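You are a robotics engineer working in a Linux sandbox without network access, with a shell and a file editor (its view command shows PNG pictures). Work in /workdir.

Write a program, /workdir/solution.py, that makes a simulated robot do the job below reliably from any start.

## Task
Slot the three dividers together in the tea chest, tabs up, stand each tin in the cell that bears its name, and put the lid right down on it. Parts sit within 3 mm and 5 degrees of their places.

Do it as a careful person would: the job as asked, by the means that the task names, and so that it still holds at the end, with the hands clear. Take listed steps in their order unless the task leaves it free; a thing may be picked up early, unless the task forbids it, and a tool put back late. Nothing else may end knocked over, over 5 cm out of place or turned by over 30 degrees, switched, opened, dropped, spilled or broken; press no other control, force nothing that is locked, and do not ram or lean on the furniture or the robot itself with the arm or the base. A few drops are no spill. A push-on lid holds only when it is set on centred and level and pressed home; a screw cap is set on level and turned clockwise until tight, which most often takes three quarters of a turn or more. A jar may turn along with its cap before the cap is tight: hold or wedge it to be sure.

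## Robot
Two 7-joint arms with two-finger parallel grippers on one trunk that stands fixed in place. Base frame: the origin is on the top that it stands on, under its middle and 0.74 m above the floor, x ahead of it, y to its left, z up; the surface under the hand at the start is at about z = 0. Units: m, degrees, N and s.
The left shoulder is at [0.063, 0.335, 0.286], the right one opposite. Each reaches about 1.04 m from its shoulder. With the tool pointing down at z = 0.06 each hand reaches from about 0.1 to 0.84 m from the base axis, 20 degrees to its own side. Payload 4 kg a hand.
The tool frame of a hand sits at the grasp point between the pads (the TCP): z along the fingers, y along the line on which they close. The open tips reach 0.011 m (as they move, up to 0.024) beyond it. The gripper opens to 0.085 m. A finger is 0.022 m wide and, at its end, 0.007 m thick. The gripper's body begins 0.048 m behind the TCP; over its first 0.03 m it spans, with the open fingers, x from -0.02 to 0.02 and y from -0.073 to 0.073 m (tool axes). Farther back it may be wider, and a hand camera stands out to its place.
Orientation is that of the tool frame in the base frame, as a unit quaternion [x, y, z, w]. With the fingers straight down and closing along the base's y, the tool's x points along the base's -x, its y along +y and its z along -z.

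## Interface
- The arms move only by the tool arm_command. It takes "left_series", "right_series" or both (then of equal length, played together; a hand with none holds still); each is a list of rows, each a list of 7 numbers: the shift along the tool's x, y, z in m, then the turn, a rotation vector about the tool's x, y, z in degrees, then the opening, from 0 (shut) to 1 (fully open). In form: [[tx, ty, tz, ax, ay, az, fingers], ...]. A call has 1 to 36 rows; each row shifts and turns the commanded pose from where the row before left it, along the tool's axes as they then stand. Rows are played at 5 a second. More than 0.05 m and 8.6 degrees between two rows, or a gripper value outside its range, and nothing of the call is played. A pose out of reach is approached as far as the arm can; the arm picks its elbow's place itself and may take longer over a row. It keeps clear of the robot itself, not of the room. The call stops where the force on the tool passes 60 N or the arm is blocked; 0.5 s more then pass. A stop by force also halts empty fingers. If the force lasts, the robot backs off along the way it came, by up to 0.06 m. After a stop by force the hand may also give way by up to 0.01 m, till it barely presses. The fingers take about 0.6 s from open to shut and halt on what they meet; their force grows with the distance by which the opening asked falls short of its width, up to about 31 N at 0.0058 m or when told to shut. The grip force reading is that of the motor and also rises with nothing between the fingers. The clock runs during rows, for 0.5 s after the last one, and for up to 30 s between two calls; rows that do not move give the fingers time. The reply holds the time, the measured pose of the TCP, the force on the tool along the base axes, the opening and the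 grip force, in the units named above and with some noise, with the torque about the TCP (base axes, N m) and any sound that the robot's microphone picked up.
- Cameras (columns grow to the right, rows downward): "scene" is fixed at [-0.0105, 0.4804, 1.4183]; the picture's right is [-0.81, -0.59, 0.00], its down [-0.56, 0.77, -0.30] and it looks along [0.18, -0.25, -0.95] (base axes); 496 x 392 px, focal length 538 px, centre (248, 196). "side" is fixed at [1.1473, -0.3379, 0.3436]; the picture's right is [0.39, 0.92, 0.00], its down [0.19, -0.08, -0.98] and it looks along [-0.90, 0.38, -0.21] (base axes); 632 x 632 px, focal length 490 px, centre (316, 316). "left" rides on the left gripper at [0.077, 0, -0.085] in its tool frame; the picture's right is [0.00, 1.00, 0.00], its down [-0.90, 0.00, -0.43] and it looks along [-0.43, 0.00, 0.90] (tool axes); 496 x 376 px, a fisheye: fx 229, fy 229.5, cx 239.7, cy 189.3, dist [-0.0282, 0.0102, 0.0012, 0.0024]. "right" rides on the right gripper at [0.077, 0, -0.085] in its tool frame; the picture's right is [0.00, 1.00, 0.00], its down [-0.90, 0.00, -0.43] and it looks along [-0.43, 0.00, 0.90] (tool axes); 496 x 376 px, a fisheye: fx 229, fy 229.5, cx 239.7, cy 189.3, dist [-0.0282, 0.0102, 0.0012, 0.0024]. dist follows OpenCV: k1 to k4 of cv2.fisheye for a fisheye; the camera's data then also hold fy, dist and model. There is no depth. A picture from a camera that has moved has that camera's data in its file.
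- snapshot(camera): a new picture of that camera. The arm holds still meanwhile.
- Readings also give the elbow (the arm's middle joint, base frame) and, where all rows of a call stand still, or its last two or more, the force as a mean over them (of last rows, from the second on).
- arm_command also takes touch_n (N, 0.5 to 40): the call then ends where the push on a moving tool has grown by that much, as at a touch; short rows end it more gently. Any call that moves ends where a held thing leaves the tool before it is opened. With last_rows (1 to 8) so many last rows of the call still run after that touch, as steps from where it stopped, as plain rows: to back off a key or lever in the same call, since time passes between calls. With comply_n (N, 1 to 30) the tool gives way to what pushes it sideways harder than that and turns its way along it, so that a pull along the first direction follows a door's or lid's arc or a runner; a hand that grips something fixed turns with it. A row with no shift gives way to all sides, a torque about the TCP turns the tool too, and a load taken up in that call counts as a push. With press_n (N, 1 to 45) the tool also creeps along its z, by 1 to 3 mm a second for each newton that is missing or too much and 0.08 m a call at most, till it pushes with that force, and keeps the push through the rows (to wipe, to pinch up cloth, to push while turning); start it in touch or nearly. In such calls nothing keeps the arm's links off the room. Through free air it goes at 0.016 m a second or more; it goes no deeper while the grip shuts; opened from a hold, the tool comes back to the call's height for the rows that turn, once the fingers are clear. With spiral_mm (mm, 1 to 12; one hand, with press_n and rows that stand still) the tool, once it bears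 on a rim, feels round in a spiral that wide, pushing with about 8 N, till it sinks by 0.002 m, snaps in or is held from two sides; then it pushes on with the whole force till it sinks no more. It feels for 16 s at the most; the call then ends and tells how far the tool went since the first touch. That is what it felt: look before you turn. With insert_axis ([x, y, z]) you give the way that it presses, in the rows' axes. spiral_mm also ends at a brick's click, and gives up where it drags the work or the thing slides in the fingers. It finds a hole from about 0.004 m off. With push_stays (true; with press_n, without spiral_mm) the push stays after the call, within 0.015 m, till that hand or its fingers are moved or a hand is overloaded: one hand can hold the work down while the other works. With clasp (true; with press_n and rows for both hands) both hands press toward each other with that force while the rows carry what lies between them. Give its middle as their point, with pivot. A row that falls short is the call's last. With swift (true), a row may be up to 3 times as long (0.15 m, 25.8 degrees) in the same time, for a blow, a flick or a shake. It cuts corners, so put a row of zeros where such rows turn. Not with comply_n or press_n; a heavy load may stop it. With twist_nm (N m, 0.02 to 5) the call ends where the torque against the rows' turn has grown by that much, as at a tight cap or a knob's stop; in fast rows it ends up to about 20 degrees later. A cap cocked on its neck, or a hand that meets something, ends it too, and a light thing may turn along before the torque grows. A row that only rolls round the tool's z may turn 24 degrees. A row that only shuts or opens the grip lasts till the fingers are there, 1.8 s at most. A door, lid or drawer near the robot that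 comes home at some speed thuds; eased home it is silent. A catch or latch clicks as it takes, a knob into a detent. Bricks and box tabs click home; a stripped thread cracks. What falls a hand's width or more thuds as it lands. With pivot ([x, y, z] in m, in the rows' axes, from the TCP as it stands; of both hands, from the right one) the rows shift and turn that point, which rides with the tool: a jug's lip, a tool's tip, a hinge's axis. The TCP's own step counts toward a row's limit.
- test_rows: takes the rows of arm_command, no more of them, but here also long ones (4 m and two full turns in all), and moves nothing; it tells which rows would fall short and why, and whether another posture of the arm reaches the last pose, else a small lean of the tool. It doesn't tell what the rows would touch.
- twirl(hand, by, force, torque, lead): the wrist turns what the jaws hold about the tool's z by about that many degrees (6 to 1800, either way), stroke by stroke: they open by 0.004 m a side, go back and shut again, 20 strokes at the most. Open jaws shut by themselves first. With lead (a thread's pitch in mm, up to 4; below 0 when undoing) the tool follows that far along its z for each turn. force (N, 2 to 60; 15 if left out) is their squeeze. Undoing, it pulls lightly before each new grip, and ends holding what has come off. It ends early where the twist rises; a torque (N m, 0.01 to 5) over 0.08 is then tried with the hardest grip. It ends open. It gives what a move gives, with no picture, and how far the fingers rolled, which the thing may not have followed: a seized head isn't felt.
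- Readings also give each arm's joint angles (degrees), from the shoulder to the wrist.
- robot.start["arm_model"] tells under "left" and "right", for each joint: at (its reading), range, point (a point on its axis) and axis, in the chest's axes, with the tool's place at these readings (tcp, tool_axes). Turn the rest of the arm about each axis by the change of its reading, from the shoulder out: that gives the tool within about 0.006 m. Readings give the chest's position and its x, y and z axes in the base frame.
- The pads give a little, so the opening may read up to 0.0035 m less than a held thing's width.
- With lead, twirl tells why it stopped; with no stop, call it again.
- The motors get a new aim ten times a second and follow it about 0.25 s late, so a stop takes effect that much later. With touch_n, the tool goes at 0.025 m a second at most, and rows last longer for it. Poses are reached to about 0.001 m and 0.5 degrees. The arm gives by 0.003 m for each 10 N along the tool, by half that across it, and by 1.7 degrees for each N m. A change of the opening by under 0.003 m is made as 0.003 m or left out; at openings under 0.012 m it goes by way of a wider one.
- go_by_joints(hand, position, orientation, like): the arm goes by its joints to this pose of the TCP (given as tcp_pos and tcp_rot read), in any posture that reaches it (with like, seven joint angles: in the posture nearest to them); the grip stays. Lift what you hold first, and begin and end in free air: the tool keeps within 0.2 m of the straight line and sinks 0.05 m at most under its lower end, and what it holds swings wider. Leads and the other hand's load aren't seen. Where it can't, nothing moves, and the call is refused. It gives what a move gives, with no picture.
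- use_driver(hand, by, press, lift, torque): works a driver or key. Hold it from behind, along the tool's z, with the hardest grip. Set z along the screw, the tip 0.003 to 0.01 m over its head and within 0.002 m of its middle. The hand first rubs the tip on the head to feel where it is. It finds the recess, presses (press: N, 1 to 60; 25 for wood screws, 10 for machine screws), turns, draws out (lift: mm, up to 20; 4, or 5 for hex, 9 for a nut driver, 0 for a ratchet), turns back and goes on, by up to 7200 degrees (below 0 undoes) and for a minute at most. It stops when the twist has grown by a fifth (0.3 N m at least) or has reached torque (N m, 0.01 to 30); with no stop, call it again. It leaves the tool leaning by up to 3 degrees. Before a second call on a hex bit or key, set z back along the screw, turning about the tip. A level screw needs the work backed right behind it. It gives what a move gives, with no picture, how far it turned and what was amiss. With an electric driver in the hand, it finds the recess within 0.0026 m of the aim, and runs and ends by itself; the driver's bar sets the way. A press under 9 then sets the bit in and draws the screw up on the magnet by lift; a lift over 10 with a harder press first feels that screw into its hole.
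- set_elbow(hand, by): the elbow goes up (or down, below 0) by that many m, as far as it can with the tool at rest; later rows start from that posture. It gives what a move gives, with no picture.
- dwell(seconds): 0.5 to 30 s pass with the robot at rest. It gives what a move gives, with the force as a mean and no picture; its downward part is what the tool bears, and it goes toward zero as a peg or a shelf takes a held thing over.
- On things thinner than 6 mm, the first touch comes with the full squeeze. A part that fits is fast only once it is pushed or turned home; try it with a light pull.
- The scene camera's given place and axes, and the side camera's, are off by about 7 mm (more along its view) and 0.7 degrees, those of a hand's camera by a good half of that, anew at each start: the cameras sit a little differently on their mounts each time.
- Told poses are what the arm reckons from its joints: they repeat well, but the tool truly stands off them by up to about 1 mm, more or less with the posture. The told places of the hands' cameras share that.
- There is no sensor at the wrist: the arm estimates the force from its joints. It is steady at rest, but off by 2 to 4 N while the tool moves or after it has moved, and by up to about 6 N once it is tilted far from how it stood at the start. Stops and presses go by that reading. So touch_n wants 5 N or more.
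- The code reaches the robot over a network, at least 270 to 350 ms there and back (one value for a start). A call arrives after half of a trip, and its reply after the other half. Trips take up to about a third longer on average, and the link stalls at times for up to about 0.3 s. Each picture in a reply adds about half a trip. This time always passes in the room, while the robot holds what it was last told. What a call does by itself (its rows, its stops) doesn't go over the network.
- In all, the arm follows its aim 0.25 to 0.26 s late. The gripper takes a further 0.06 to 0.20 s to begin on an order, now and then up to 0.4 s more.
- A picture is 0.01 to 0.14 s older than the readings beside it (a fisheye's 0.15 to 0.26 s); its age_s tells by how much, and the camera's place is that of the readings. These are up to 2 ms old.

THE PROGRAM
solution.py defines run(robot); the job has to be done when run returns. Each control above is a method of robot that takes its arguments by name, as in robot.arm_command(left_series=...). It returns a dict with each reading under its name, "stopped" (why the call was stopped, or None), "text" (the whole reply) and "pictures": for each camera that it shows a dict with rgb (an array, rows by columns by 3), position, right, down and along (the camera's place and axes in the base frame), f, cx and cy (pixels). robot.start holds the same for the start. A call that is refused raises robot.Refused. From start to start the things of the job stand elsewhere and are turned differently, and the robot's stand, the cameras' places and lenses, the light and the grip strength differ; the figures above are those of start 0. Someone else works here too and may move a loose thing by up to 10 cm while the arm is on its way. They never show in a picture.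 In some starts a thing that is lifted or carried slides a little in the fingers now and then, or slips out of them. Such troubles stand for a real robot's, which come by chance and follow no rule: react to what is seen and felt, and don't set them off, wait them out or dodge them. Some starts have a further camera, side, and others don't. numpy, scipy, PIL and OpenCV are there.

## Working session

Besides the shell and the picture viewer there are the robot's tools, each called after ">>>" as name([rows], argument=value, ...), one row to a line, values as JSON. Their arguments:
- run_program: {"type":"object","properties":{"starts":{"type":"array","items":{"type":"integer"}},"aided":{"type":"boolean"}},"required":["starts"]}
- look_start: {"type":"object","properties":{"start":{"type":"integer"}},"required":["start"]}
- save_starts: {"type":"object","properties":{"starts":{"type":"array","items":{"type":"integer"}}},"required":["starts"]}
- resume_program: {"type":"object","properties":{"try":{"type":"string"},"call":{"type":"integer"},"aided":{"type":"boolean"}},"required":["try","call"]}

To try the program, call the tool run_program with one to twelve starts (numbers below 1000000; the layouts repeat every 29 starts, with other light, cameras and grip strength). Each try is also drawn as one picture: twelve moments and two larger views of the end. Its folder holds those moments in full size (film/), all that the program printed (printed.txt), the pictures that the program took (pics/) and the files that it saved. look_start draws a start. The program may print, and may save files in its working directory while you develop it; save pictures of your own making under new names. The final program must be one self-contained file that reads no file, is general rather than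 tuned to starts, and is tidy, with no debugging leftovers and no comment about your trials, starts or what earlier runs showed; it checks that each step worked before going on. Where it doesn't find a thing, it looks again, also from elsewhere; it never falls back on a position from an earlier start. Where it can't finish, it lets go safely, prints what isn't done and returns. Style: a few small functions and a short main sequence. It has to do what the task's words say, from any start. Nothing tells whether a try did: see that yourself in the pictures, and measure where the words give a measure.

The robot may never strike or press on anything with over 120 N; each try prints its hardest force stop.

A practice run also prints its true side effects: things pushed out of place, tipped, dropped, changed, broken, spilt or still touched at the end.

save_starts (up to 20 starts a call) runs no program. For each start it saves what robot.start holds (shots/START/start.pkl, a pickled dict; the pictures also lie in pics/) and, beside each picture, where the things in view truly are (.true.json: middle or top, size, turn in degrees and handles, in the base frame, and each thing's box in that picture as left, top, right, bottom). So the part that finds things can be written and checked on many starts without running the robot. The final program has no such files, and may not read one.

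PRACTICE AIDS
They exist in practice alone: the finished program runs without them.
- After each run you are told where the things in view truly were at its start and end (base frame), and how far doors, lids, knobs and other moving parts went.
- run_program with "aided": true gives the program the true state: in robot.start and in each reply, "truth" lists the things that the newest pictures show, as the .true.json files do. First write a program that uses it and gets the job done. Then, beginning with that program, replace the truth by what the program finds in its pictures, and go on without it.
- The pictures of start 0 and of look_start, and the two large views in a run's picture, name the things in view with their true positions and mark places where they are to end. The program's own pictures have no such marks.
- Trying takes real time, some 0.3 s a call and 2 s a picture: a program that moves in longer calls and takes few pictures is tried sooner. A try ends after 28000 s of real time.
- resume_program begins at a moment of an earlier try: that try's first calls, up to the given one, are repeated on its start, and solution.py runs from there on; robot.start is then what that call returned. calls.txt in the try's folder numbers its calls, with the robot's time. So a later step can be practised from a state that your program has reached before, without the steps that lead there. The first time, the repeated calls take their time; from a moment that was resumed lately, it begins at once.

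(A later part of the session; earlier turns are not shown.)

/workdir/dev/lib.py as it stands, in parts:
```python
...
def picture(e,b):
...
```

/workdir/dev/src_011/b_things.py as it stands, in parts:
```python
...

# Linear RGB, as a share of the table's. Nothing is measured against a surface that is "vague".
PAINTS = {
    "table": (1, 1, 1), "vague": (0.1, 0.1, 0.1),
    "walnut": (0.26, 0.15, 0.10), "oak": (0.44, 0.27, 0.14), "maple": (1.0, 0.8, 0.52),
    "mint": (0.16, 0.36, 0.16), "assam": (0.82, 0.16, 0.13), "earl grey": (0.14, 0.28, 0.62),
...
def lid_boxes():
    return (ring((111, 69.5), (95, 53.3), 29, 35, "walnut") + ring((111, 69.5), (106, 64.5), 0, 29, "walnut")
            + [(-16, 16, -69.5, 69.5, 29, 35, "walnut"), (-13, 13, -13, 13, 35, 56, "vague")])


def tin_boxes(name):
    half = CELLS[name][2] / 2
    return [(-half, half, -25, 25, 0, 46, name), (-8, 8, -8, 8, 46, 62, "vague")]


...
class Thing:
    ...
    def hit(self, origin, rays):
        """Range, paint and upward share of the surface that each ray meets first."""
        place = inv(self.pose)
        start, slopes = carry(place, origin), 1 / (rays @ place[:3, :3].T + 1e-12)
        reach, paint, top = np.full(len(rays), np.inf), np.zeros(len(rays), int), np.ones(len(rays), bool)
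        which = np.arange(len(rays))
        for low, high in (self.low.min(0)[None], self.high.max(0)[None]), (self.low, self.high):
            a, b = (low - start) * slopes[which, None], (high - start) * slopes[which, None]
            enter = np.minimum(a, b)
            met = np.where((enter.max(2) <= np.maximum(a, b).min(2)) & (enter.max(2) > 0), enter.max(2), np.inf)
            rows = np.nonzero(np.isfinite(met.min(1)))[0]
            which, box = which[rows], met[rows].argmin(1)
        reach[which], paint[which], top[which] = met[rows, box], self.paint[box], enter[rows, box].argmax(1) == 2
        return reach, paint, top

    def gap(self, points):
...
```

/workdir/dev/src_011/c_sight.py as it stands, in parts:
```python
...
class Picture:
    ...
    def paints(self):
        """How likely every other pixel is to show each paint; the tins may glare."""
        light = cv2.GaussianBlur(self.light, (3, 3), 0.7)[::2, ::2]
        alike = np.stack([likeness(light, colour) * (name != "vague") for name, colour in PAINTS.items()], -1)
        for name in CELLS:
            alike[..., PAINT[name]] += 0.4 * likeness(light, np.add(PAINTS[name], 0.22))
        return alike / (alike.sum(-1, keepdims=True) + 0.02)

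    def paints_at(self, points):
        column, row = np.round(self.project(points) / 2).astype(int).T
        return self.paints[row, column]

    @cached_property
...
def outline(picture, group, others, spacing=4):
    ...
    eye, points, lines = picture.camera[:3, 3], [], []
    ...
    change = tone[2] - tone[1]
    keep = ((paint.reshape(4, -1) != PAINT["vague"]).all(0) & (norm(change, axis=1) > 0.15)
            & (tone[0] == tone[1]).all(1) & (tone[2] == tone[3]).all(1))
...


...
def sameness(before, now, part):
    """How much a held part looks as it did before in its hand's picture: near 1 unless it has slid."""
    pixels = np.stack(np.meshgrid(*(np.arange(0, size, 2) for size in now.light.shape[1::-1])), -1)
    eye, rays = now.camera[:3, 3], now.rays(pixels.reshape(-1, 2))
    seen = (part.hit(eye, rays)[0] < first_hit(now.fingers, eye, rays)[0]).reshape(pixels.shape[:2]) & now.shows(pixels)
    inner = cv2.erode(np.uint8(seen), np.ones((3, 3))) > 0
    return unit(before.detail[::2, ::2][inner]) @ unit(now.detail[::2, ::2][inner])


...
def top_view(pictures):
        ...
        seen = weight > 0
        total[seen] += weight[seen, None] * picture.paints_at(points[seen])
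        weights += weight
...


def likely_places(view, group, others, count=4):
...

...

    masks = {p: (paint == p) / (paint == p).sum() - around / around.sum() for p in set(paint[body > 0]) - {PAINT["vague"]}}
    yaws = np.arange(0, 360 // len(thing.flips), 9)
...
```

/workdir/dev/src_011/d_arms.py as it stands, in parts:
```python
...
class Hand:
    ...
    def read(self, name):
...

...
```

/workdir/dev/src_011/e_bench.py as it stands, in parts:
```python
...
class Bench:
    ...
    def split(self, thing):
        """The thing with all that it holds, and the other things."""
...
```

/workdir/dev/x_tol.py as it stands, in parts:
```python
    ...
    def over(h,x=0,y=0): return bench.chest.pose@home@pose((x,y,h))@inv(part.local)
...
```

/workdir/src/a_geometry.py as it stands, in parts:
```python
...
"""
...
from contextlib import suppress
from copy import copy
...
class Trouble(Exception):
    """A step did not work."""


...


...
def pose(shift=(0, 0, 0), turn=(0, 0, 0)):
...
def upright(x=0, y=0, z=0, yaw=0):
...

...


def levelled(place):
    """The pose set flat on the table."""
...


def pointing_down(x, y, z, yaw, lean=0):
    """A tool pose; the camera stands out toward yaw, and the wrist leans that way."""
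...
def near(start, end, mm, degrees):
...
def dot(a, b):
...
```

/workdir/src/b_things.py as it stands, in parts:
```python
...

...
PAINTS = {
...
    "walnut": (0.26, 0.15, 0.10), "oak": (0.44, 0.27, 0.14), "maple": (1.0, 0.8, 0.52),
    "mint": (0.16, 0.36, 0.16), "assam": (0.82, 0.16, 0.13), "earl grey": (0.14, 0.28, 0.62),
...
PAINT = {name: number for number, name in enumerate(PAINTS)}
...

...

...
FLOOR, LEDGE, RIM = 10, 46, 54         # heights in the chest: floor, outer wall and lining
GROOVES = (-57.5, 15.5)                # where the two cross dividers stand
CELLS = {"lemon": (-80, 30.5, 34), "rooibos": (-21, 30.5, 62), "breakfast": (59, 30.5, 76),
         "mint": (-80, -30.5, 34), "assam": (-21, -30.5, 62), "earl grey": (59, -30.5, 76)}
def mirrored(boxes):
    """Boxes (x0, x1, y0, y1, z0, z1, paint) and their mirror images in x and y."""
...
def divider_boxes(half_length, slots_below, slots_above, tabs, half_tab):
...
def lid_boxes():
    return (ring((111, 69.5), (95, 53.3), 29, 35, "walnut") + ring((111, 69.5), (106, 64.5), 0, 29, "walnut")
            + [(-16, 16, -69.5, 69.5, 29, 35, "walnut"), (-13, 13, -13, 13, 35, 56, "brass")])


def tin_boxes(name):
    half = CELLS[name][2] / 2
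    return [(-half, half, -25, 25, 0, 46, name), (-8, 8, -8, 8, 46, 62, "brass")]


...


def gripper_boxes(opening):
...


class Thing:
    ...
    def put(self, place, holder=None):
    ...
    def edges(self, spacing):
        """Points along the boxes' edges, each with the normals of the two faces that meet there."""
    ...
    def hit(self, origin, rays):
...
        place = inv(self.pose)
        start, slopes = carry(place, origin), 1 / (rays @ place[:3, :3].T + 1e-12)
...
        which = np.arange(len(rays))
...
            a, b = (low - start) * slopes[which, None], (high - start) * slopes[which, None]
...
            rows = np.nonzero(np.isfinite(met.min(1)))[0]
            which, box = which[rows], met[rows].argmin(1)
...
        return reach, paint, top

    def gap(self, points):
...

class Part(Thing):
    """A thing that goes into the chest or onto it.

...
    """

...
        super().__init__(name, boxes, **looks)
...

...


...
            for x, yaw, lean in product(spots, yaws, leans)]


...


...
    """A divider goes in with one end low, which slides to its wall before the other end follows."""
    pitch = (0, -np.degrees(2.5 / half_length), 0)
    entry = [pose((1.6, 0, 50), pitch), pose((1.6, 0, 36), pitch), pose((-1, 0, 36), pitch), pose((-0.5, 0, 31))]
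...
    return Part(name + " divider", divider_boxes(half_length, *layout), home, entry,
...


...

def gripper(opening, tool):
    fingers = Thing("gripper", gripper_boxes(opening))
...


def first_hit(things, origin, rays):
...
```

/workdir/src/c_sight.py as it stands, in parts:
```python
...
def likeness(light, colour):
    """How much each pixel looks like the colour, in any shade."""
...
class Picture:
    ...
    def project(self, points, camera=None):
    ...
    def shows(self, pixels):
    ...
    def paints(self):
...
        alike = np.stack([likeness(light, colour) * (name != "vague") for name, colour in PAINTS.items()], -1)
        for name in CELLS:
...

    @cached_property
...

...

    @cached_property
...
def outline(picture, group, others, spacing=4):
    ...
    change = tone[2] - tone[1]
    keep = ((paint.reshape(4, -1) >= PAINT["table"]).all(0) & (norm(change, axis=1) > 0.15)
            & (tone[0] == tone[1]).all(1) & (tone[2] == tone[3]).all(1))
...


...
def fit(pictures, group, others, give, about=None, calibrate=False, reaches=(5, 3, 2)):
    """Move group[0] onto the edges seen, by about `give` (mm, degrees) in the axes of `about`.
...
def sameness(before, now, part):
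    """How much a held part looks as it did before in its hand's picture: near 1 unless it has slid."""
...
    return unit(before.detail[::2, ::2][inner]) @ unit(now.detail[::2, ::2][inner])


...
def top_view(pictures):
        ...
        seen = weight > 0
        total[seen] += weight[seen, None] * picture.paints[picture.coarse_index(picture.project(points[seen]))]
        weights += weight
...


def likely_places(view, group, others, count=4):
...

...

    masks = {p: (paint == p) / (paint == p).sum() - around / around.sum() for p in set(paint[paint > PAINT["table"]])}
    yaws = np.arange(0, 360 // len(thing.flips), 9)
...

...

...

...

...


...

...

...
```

View /workdir/pics/m.png

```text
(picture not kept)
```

```bash
cd /workdir; cp -r src dev/src_011; python - <<'E'
import re
def sub(path, old, new, count=1):
    t=open(path).read(); assert t.count(old)>=1, (path, old); open(path,'w').write(t.replace(old,new) if count==0 else t.replace(old,new,count))
A,B,C='src/a_geometry.py','src/b_things.py','src/c_sight.py'
sub(A,'from contextlib import suppress','from collections import namedtuple\nfrom contextlib import suppress')
sub(A,'''    """A step did not work."""
''','''    """A step did not work."""


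class Lost(Trouble):
    """A part is not where it should be."""
''')
sub(A,'''def levelled(place):''','''def drawn_back(tool, by):
    return tool @ pose((0, 0, -by))


def levelled(place):''')
sub(B,'''# Linear RGB, as a share of the table's. Nothing is measured against a surface that is "vague".
PAINTS = {
    "table": (1, 1, 1), "vague": (0.1, 0.1, 0.1),
''','''# Linear RGB, as a share of the table's. No edge is measured against the first two.
PAINTS = {
    "vague": (0.1, 0.1, 0.1), "brass": (0.55, 0.36, 0.07), "table": (1, 1, 1),
''')
sub(B,'''TIP = 24                               # how far the fingers reach beyond the TCP
''','''Grip = namedtuple("Grip", "tool width")  # the tool's pose on a part, and what the fingers close on

TIP = 24                               # how far the fingers reach beyond the TCP at the most
''')
sub(B,'35, 56, "vague")','35, 56, "brass")'); sub(B,'46, 62, "vague")','46, 62, "brass")')
sub(B,'''def gripper_boxes(opening):
    inner = opening / 2
    tip = np.sqrt(57 ** 2 - (inner - 6) ** 2) - 33
    return mirrored([(-11, 11, inner, inner + 8, tip - 38, tip, "vague"),
                     (-13, 13, inner, inner + 14, tip - 38, tip - 16, "vague"),
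                     (-15, 15, inner, inner + 32, tip - 60, tip - 34, "vague"),
                     (-20, 20, inner / 2 + 3, 73, -78, tip - 52, "vague"),
                     (-20, 20, -73, 73, -78, -50, "vague")])
''','''def finger_reach(opening):
    return np.sqrt(57 ** 2 - (opening / 2 - 6) ** 2) - 33


def gripper_boxes(opening):
    inner, tip = opening / 2, finger_reach(opening)
    boxes = mirrored([(-11, 11, inner, inner + 8, tip - 38, tip), (-13, 13, inner, inner + 14, tip - 38, tip - 16),
                      (-15, 15, inner, inner + 32, tip - 60, tip - 34), (-20, 20, inner / 2 + 3, 73, -78, tip - 52),
                      (-20, 20, -73, 73, -78, -50), (-42, 42, -42, 42, -200, -85)])
    camera = 55, 105, -25, 25, -120, -68
    return [(*box, "vague") for box in (*boxes, camera)]
''')
sub(B,'''        """Range, paint and upward share of the surface that each ray meets first."""''','''        """Range and paint of the surface that each ray meets first, and whether it faces up."""''')
sub(B,'''reach, paint, top = np.full(len(rays), np.inf), np.zeros(len(rays), int), np.ones(len(rays), bool)
        which = np.arange(len(rays))
        for low, high in (self.low.min(0)[None], self.high.max(0)[None]), (self.low, self.high):
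            a, b = (low - start) * slopes[which, None], (high - start) * slopes[which, None]
            enter = np.minimum(a, b)
            met = np.where((enter.max(2) <= np.maximum(a, b).min(2)) & (enter.max(2) > 0), enter.max(2), np.inf)
            rows = np.nonzero(np.isfinite(met.min(1)))[0]
            which, box = which[rows], met[rows].argmin(1)
        reach[which], paint[which], top[which] = met[rows, box], self.paint[box], enter[rows, box].argmax(1) == 2
        return reach, paint, top
''','''reach, paint, top = np.full(len(rays), np.inf), np.full(len(rays), PAINT["table"]), np.ones(len(rays), bool)
        which = np.arange(len(rays))
        for low, high, hull in (self.low.min(0)[None], self.high.max(0)[None], True), (self.low, self.high, False):
            a, b = (low - start) * slopes[which, None], (high - start) * slopes[which, None]
            enter, leave = np.minimum(a, b), np.maximum(a, b).min(2)
            met = np.where((enter.max(2) <= leave) & ((leave if hull else enter.max(2)) > 0), enter.max(2), np.inf)
            rows = np.nonzero(np.isfinite(met.min(1)))[0]
            which, box = which[rows], met[rows].argmin(1)
        reach[which], paint[which] = met[rows, box], self.paint[box]
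        top[which] = enter[rows, box].argmax(1) == abs(place[:3, 2]).argmax()
        return reach, paint, top
''')
t=open(B).read(); i=t.index('class Part(Thing):'); j=t.index('def gripper(opening, tool):')
t=t[:i]+'''class Part(Thing):
    """A thing that goes into the chest or onto it.

    home: its pose there. entry: its poses on the way in, from home. grips: those with which it can
    go in. rough_grips: those for picking it up where it has fallen over.
    """

    def __init__(self, name, boxes, home, entry, grips, rough_grips=(), **looks):
        super().__init__(name, boxes, **looks)
        self.home, self.entry, self.grips, self.rough_grips = home, entry, grips, rough_grips
        self.kind, self.lost_at = name.split()[-1], None

    def lose(self, how):
        """From now on the part may lie in any way, somewhere near its last place."""
        self.lost_at = self.pose[:3, 3]
        self.put(None)
        return Lost(f"the {self.name} {how}")


def grips_from_above(spots, height, width, yaws, leans):
    """Grips with the fingers around a spot and their lowest corner at that height."""
    return [Grip(drawn_back(pointing_down(x, 0, height + dot(abs(upright(yaw=lean)[0, :2]), (7, 11)), yaw, lean), TIP - 7), width)
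            for x, yaw, lean in product(spots, yaws, leans)]


def grips_around(places, width, depths, leans):
    """Grips that close along the y of a place, with the fingertips that much beyond it."""
    return [Grip(drawn_back(place @ pointing_down(0, 0, 0, yaw, lean), finger_reach(width) - depth), width)
            for place, depth, yaw, lean in product(places, depths, (0, 180), leans)]


def make_divider(name, half_length, layout, home, spots, plain_spots, **looks):
    """A divider goes in with one end low, which slides to its wall before the other end follows."""
    pitch = (0, -np.degrees(2.5 / half_length), 0)
    entry = [pose((1.6, 0, 50), pitch), pose((1.6, 0, 36), pitch), pose((-1, 0, 36), pitch), pose((-0.5, 0, 31))]
    by_edges = grips_around([pose((x, 0, 20), (90, 0, 0)) for x in plain_spots], 40, [1.6], (0, 180))
    by_ends = grips_around([upright(side * (half_length - 18), 0, 20) for side in (1, -1)], 5, [0], range(90, 271, 30))
    return Part(name + " divider", divider_boxes(half_length, *layout), home, entry,
                grips_from_above(spots, 30, 5, (0, 180), (0, 12, -12)), by_edges + by_ends, **looks)


def knob_grips(height, width):
    return grips_from_above([0], height + 2, width, range(0, 360, 15), (0, 10, -10, 20, -20, 30, -30, 38, -38))


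def make_tin(name, x, y, length):
    by_body = [grip for yaw, width in ((0, 50), (90, length))
               for grip in grips_around([upright(z=20, yaw=yaw)], width, (0, -8), range(75, 286, 15))]
    return Part(name + " tin", tin_boxes(name), upright(x, y, FLOOR), [upright(z=66)], knob_grips(46, 16), by_body, rounding=2.5)


def make_parts():
    """The parts in the order in which they go in: slots that open upward have to be there first."""
    across = [upright(x, 0, FLOOR, 90) for x in GROOVES]
    return [make_divider("twin tab", 62, ([], [0], [-30, 30], 15), across[0], (-28, 28), [0]),
            make_divider("long", 103.5, (GROOVES[:1], GROOVES[1:], [-21], 20), upright(z=FLOOR), [-17], (35, 60, -75), symmetric=False),
            make_divider("middle tab", 62, ([0], [], [0], 20), across[1], (-21, 21), (-36, 36)),
            *(make_tin(name, *cell) for name, cell in CELLS.items()),
            Part("lid", lid_boxes(), upright(z=LEDGE), [upright(z=18)], knob_grips(35, 26))]


'''+t[j:]
open(B,'w').write(t)

sub(C,'''        """How likely every other pixel is to show each paint; the tins may glare."""
        light = cv2.GaussianBlur(self.light, (3, 3), 0.7)[::2, ::2]
        alike = np.stack([likeness(light, colour) * (name != "vague") for name, colour in PAINTS.items()], -1)
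        for name in CELLS:
            alike[..., PAINT[name]] += 0.4 * likeness(light, np.add(PAINTS[name], 0.22))
        return alike / (alike.sum(-1, keepdims=True) + 0.02)

    def paints_at(self, points):
        column, row = np.round(self.project(points) / 2).astype(int).T
        return self.paints[row, column]
''','''        """How likely each coarse pixel is to show each paint; the tins may glare."""
        light = cv2.GaussianBlur(self.light, (3, 3), 0.7)[::2, ::2].reshape(-1, 3)
        alike = np.stack([likeness(light, colour) * (name != "vague") for name, colour in PAINTS.items()], -1)
        for name in CELLS:
            alike[:, PAINT[name]] += 0.4 * likeness(light, np.add(PAINTS[name], 0.22))
        return (alike / (alike[:, PAINT["table"]:].sum(1, keepdims=True) + 0.02)).clip(max=1)

    @cached_property
    def coarse(self):
        """Every other pixel of every other row."""
        return np.stack(np.meshgrid(*(np.arange(0, size, 2) for size in self.light.shape[1::-1])), -1)

    def coarse_index(self, pixels):
        return np.ravel_multi_index(np.round(pixels / 2).astype(int).T[::-1], self.coarse.shape[:2], mode="clip")
''')
sub(C,'keep = ((paint.reshape(4, -1) != PAINT["vague"]).all(0)','keep = ((paint.reshape(4, -1) >= PAINT["table"]).all(0)')
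sub(C,'''    pixels = np.stack(np.meshgrid(*(np.arange(0, size, 2) for size in now.light.shape[1::-1])), -1)
    eye, rays = now.camera[:3, 3], now.rays(pixels.reshape(-1, 2))
    seen = (part.hit(eye, rays)[0] < first_hit(now.fingers, eye, rays)[0]).reshape(pixels.shape[:2]) & now.shows(pixels)
    inner = cv2.erode(np.uint8(seen), np.ones((3, 3))) > 0
''','''    eye, rays = now.camera[:3, 3], now.rays(now.coarse.reshape(-1, 2))
    seen = (part.hit(eye, rays)[0] < first_hit(now.fingers, eye, rays)[0]).reshape(now.coarse.shape[:2])
    inner = cv2.erode(np.uint8(seen & now.shows(now.coarse)), np.ones((3, 3))) > 0
''')
sub(C,'picture.paints_at(points[seen])','picture.paints[picture.coarse_index(picture.project(points[seen]))]')
sub(C,'''for p in set(paint[body > 0]) - {PAINT["vague"]}}''','''for p in set(paint[paint > PAINT["table"]])}''')
t=open(C).read().rstrip('\n')+'''


class Evidence:
    """What a picture shows that the known things do not explain."""

    def __init__(self, picture, known):
        pixels = picture.coarse.reshape(-1, 2)
        self.picture, self.eye, self.rays = picture, picture.camera[:3, 3], picture.rays(pixels)
        self.reach, paint, _ = first_hit(known + picture.fingers, self.eye, self.rays)
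        fits, telling = np.log(picture.paints + 0.05), picture.shows(pixels) & (paint >= PAINT["table"])
        self.gain = np.float32((fits - np.take_along_axis(fits, paint[:, None], 1)) * telling[:, None])

    def at(self, points, paints):
        """How much better each of the paints at each of the points would explain the picture."""
        index = self.picture.coarse_index(self.picture.project(points))
        return self.gain[:, paints][index] * (norm(points - self.eye, axis=1) < self.reach[index])[:, None]

    def of(self, thing):
        """How much better the thing would explain each pixel that it covers."""
        reach, paint, _ = thing.hit(self.eye, self.rays)
        seen = (reach < self.reach) & (paint != PAINT["vague"])
        return self.gain[seen, paint[seen]]


def likely_poses(views, part, spot, count=12, climbers=1500, cell=3):
    """Poses of any kind near a spot in which all views show the part's colours, the best first."""
    dice = np.random.default_rng(0)
    volumes = np.prod(part.high - part.low, axis=1) ** 0.5 * (part.paint != PAINT["vague"])
    box = dice.choice(len(volumes), 200, p=volumes / volumes.sum())
    points = part.low[box] + 1 + dice.beta(0.4, 0.4, (200, 3)) * (part.high - part.low - 2)[box]
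    paints, paint = np.unique(part.paint[box], return_inverse=True)
    shape, origin, middle = np.array([420, 420, 150]) // cell, np.r_[spot[:2] - 210, -cell / 2], points.mean(0)
    cells = origin + cell * np.indices(shape).reshape(3, -1).T
    field = sum(view.at(cells, paints) for view in views) / len(views)
    field[cells[:, 2] < 0] = -3

    def score(turns, middles):
        where = np.round(((points - middle) @ turns.transpose(0, 2, 1) + middles[:, None] - origin) / cell)
        return field[np.ravel_multi_index(where.astype(int).T, shape, mode="clip").T, paint].mean(1)

    hope = field[:, np.bincount(paint).argmax()].clip(1e-3) ** 6.0
    square = np.c_[dice.uniform(0, 360, climbers), 90 * dice.integers(0, 4, (climbers, 2))]
    turns = Rotation.from_euler("ZYX", square, degrees=True).as_matrix()
    middles = cells[dice.choice(len(cells), climbers, p=np.float64(hope) / hope.sum(dtype=float))]
    scores = score(turns, middles)
    for size in np.geomspace(20, 0.7, 120):
        steps = dice.normal(0, size, (climbers, 6)) * (dice.random((climbers, 6)) < 0.4)
        new_turns = Rotation.from_rotvec(steps[:, 3:] / points.std(0).max()).as_matrix() @ turns
        new_scores = score(new_turns, middles + steps[:, :3])
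        better = new_scores > scores
        turns[better], scores[better] = new_turns[better], new_scores[better]
        middles[better] += steps[better, :3]
    places = []
    for i in np.argsort(-scores):
        place = np.vstack([np.c_[turns[i], middles[i] - turns[i] @ middle], (0, 0, 0, 1)])
        if not any(near(place, known @ upright(yaw=flip), 10, 20) for known in places for flip in part.flips):
            places.append(place)
        if len(places) == count:
            break
    return places


def locate(pictures, part, others, spot):
    """Find a part that lies in any way near a spot. Returns how well it explains the pictures, and its share of edges."""
    views, guesses = [Evidence(picture, others) for picture in pictures], []
    for place in likely_poses(views, part, spot):
        part.put(place)
        share = fit(pictures, [part], others, (3, 3, 3, 4, 4, 4), reaches=(7, 5, 3, 2))
        gains = np.concatenate([view.of(part) for view in views])
        guesses.append((gains.sum() * (1 + share), gains.sum() / (len(gains) + 100), share, part.pose))
    _, gain, share, place = max(guesses, key=lambda guess: guess[0])
    part.put(place)
    return gain, share


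'''
open(C,'w').write(t)
E
grep -h " [LR] arm.* \[ *\(399\|400\)\.[0-9]* *-\?\(499\|500\)" runs/011_start{0,14,5}/log.txt | sed 's/.* \([LR]\) arm.*q \(\[[^]]*\]\).*/\1 \2/' | awk 'NR%3==0' | head -40 | paste - - 
```

```text
L [-26  12   1 100   0  68   2]	L [-36  13 -12 100   3  68  -1]
L [-28  12  -2 100   0  68   2]	R [-40  13 -16  99   4  69  -2]
R [-23  12   5 100  -1  68   3]	L [-17  12  11 100  -2  68   4]
L [-11  12  19 100  -4  69   6]	R [-33  12  -7 100   2  68   0]
L [-35  13 -10 100   2  68  -1]	
```

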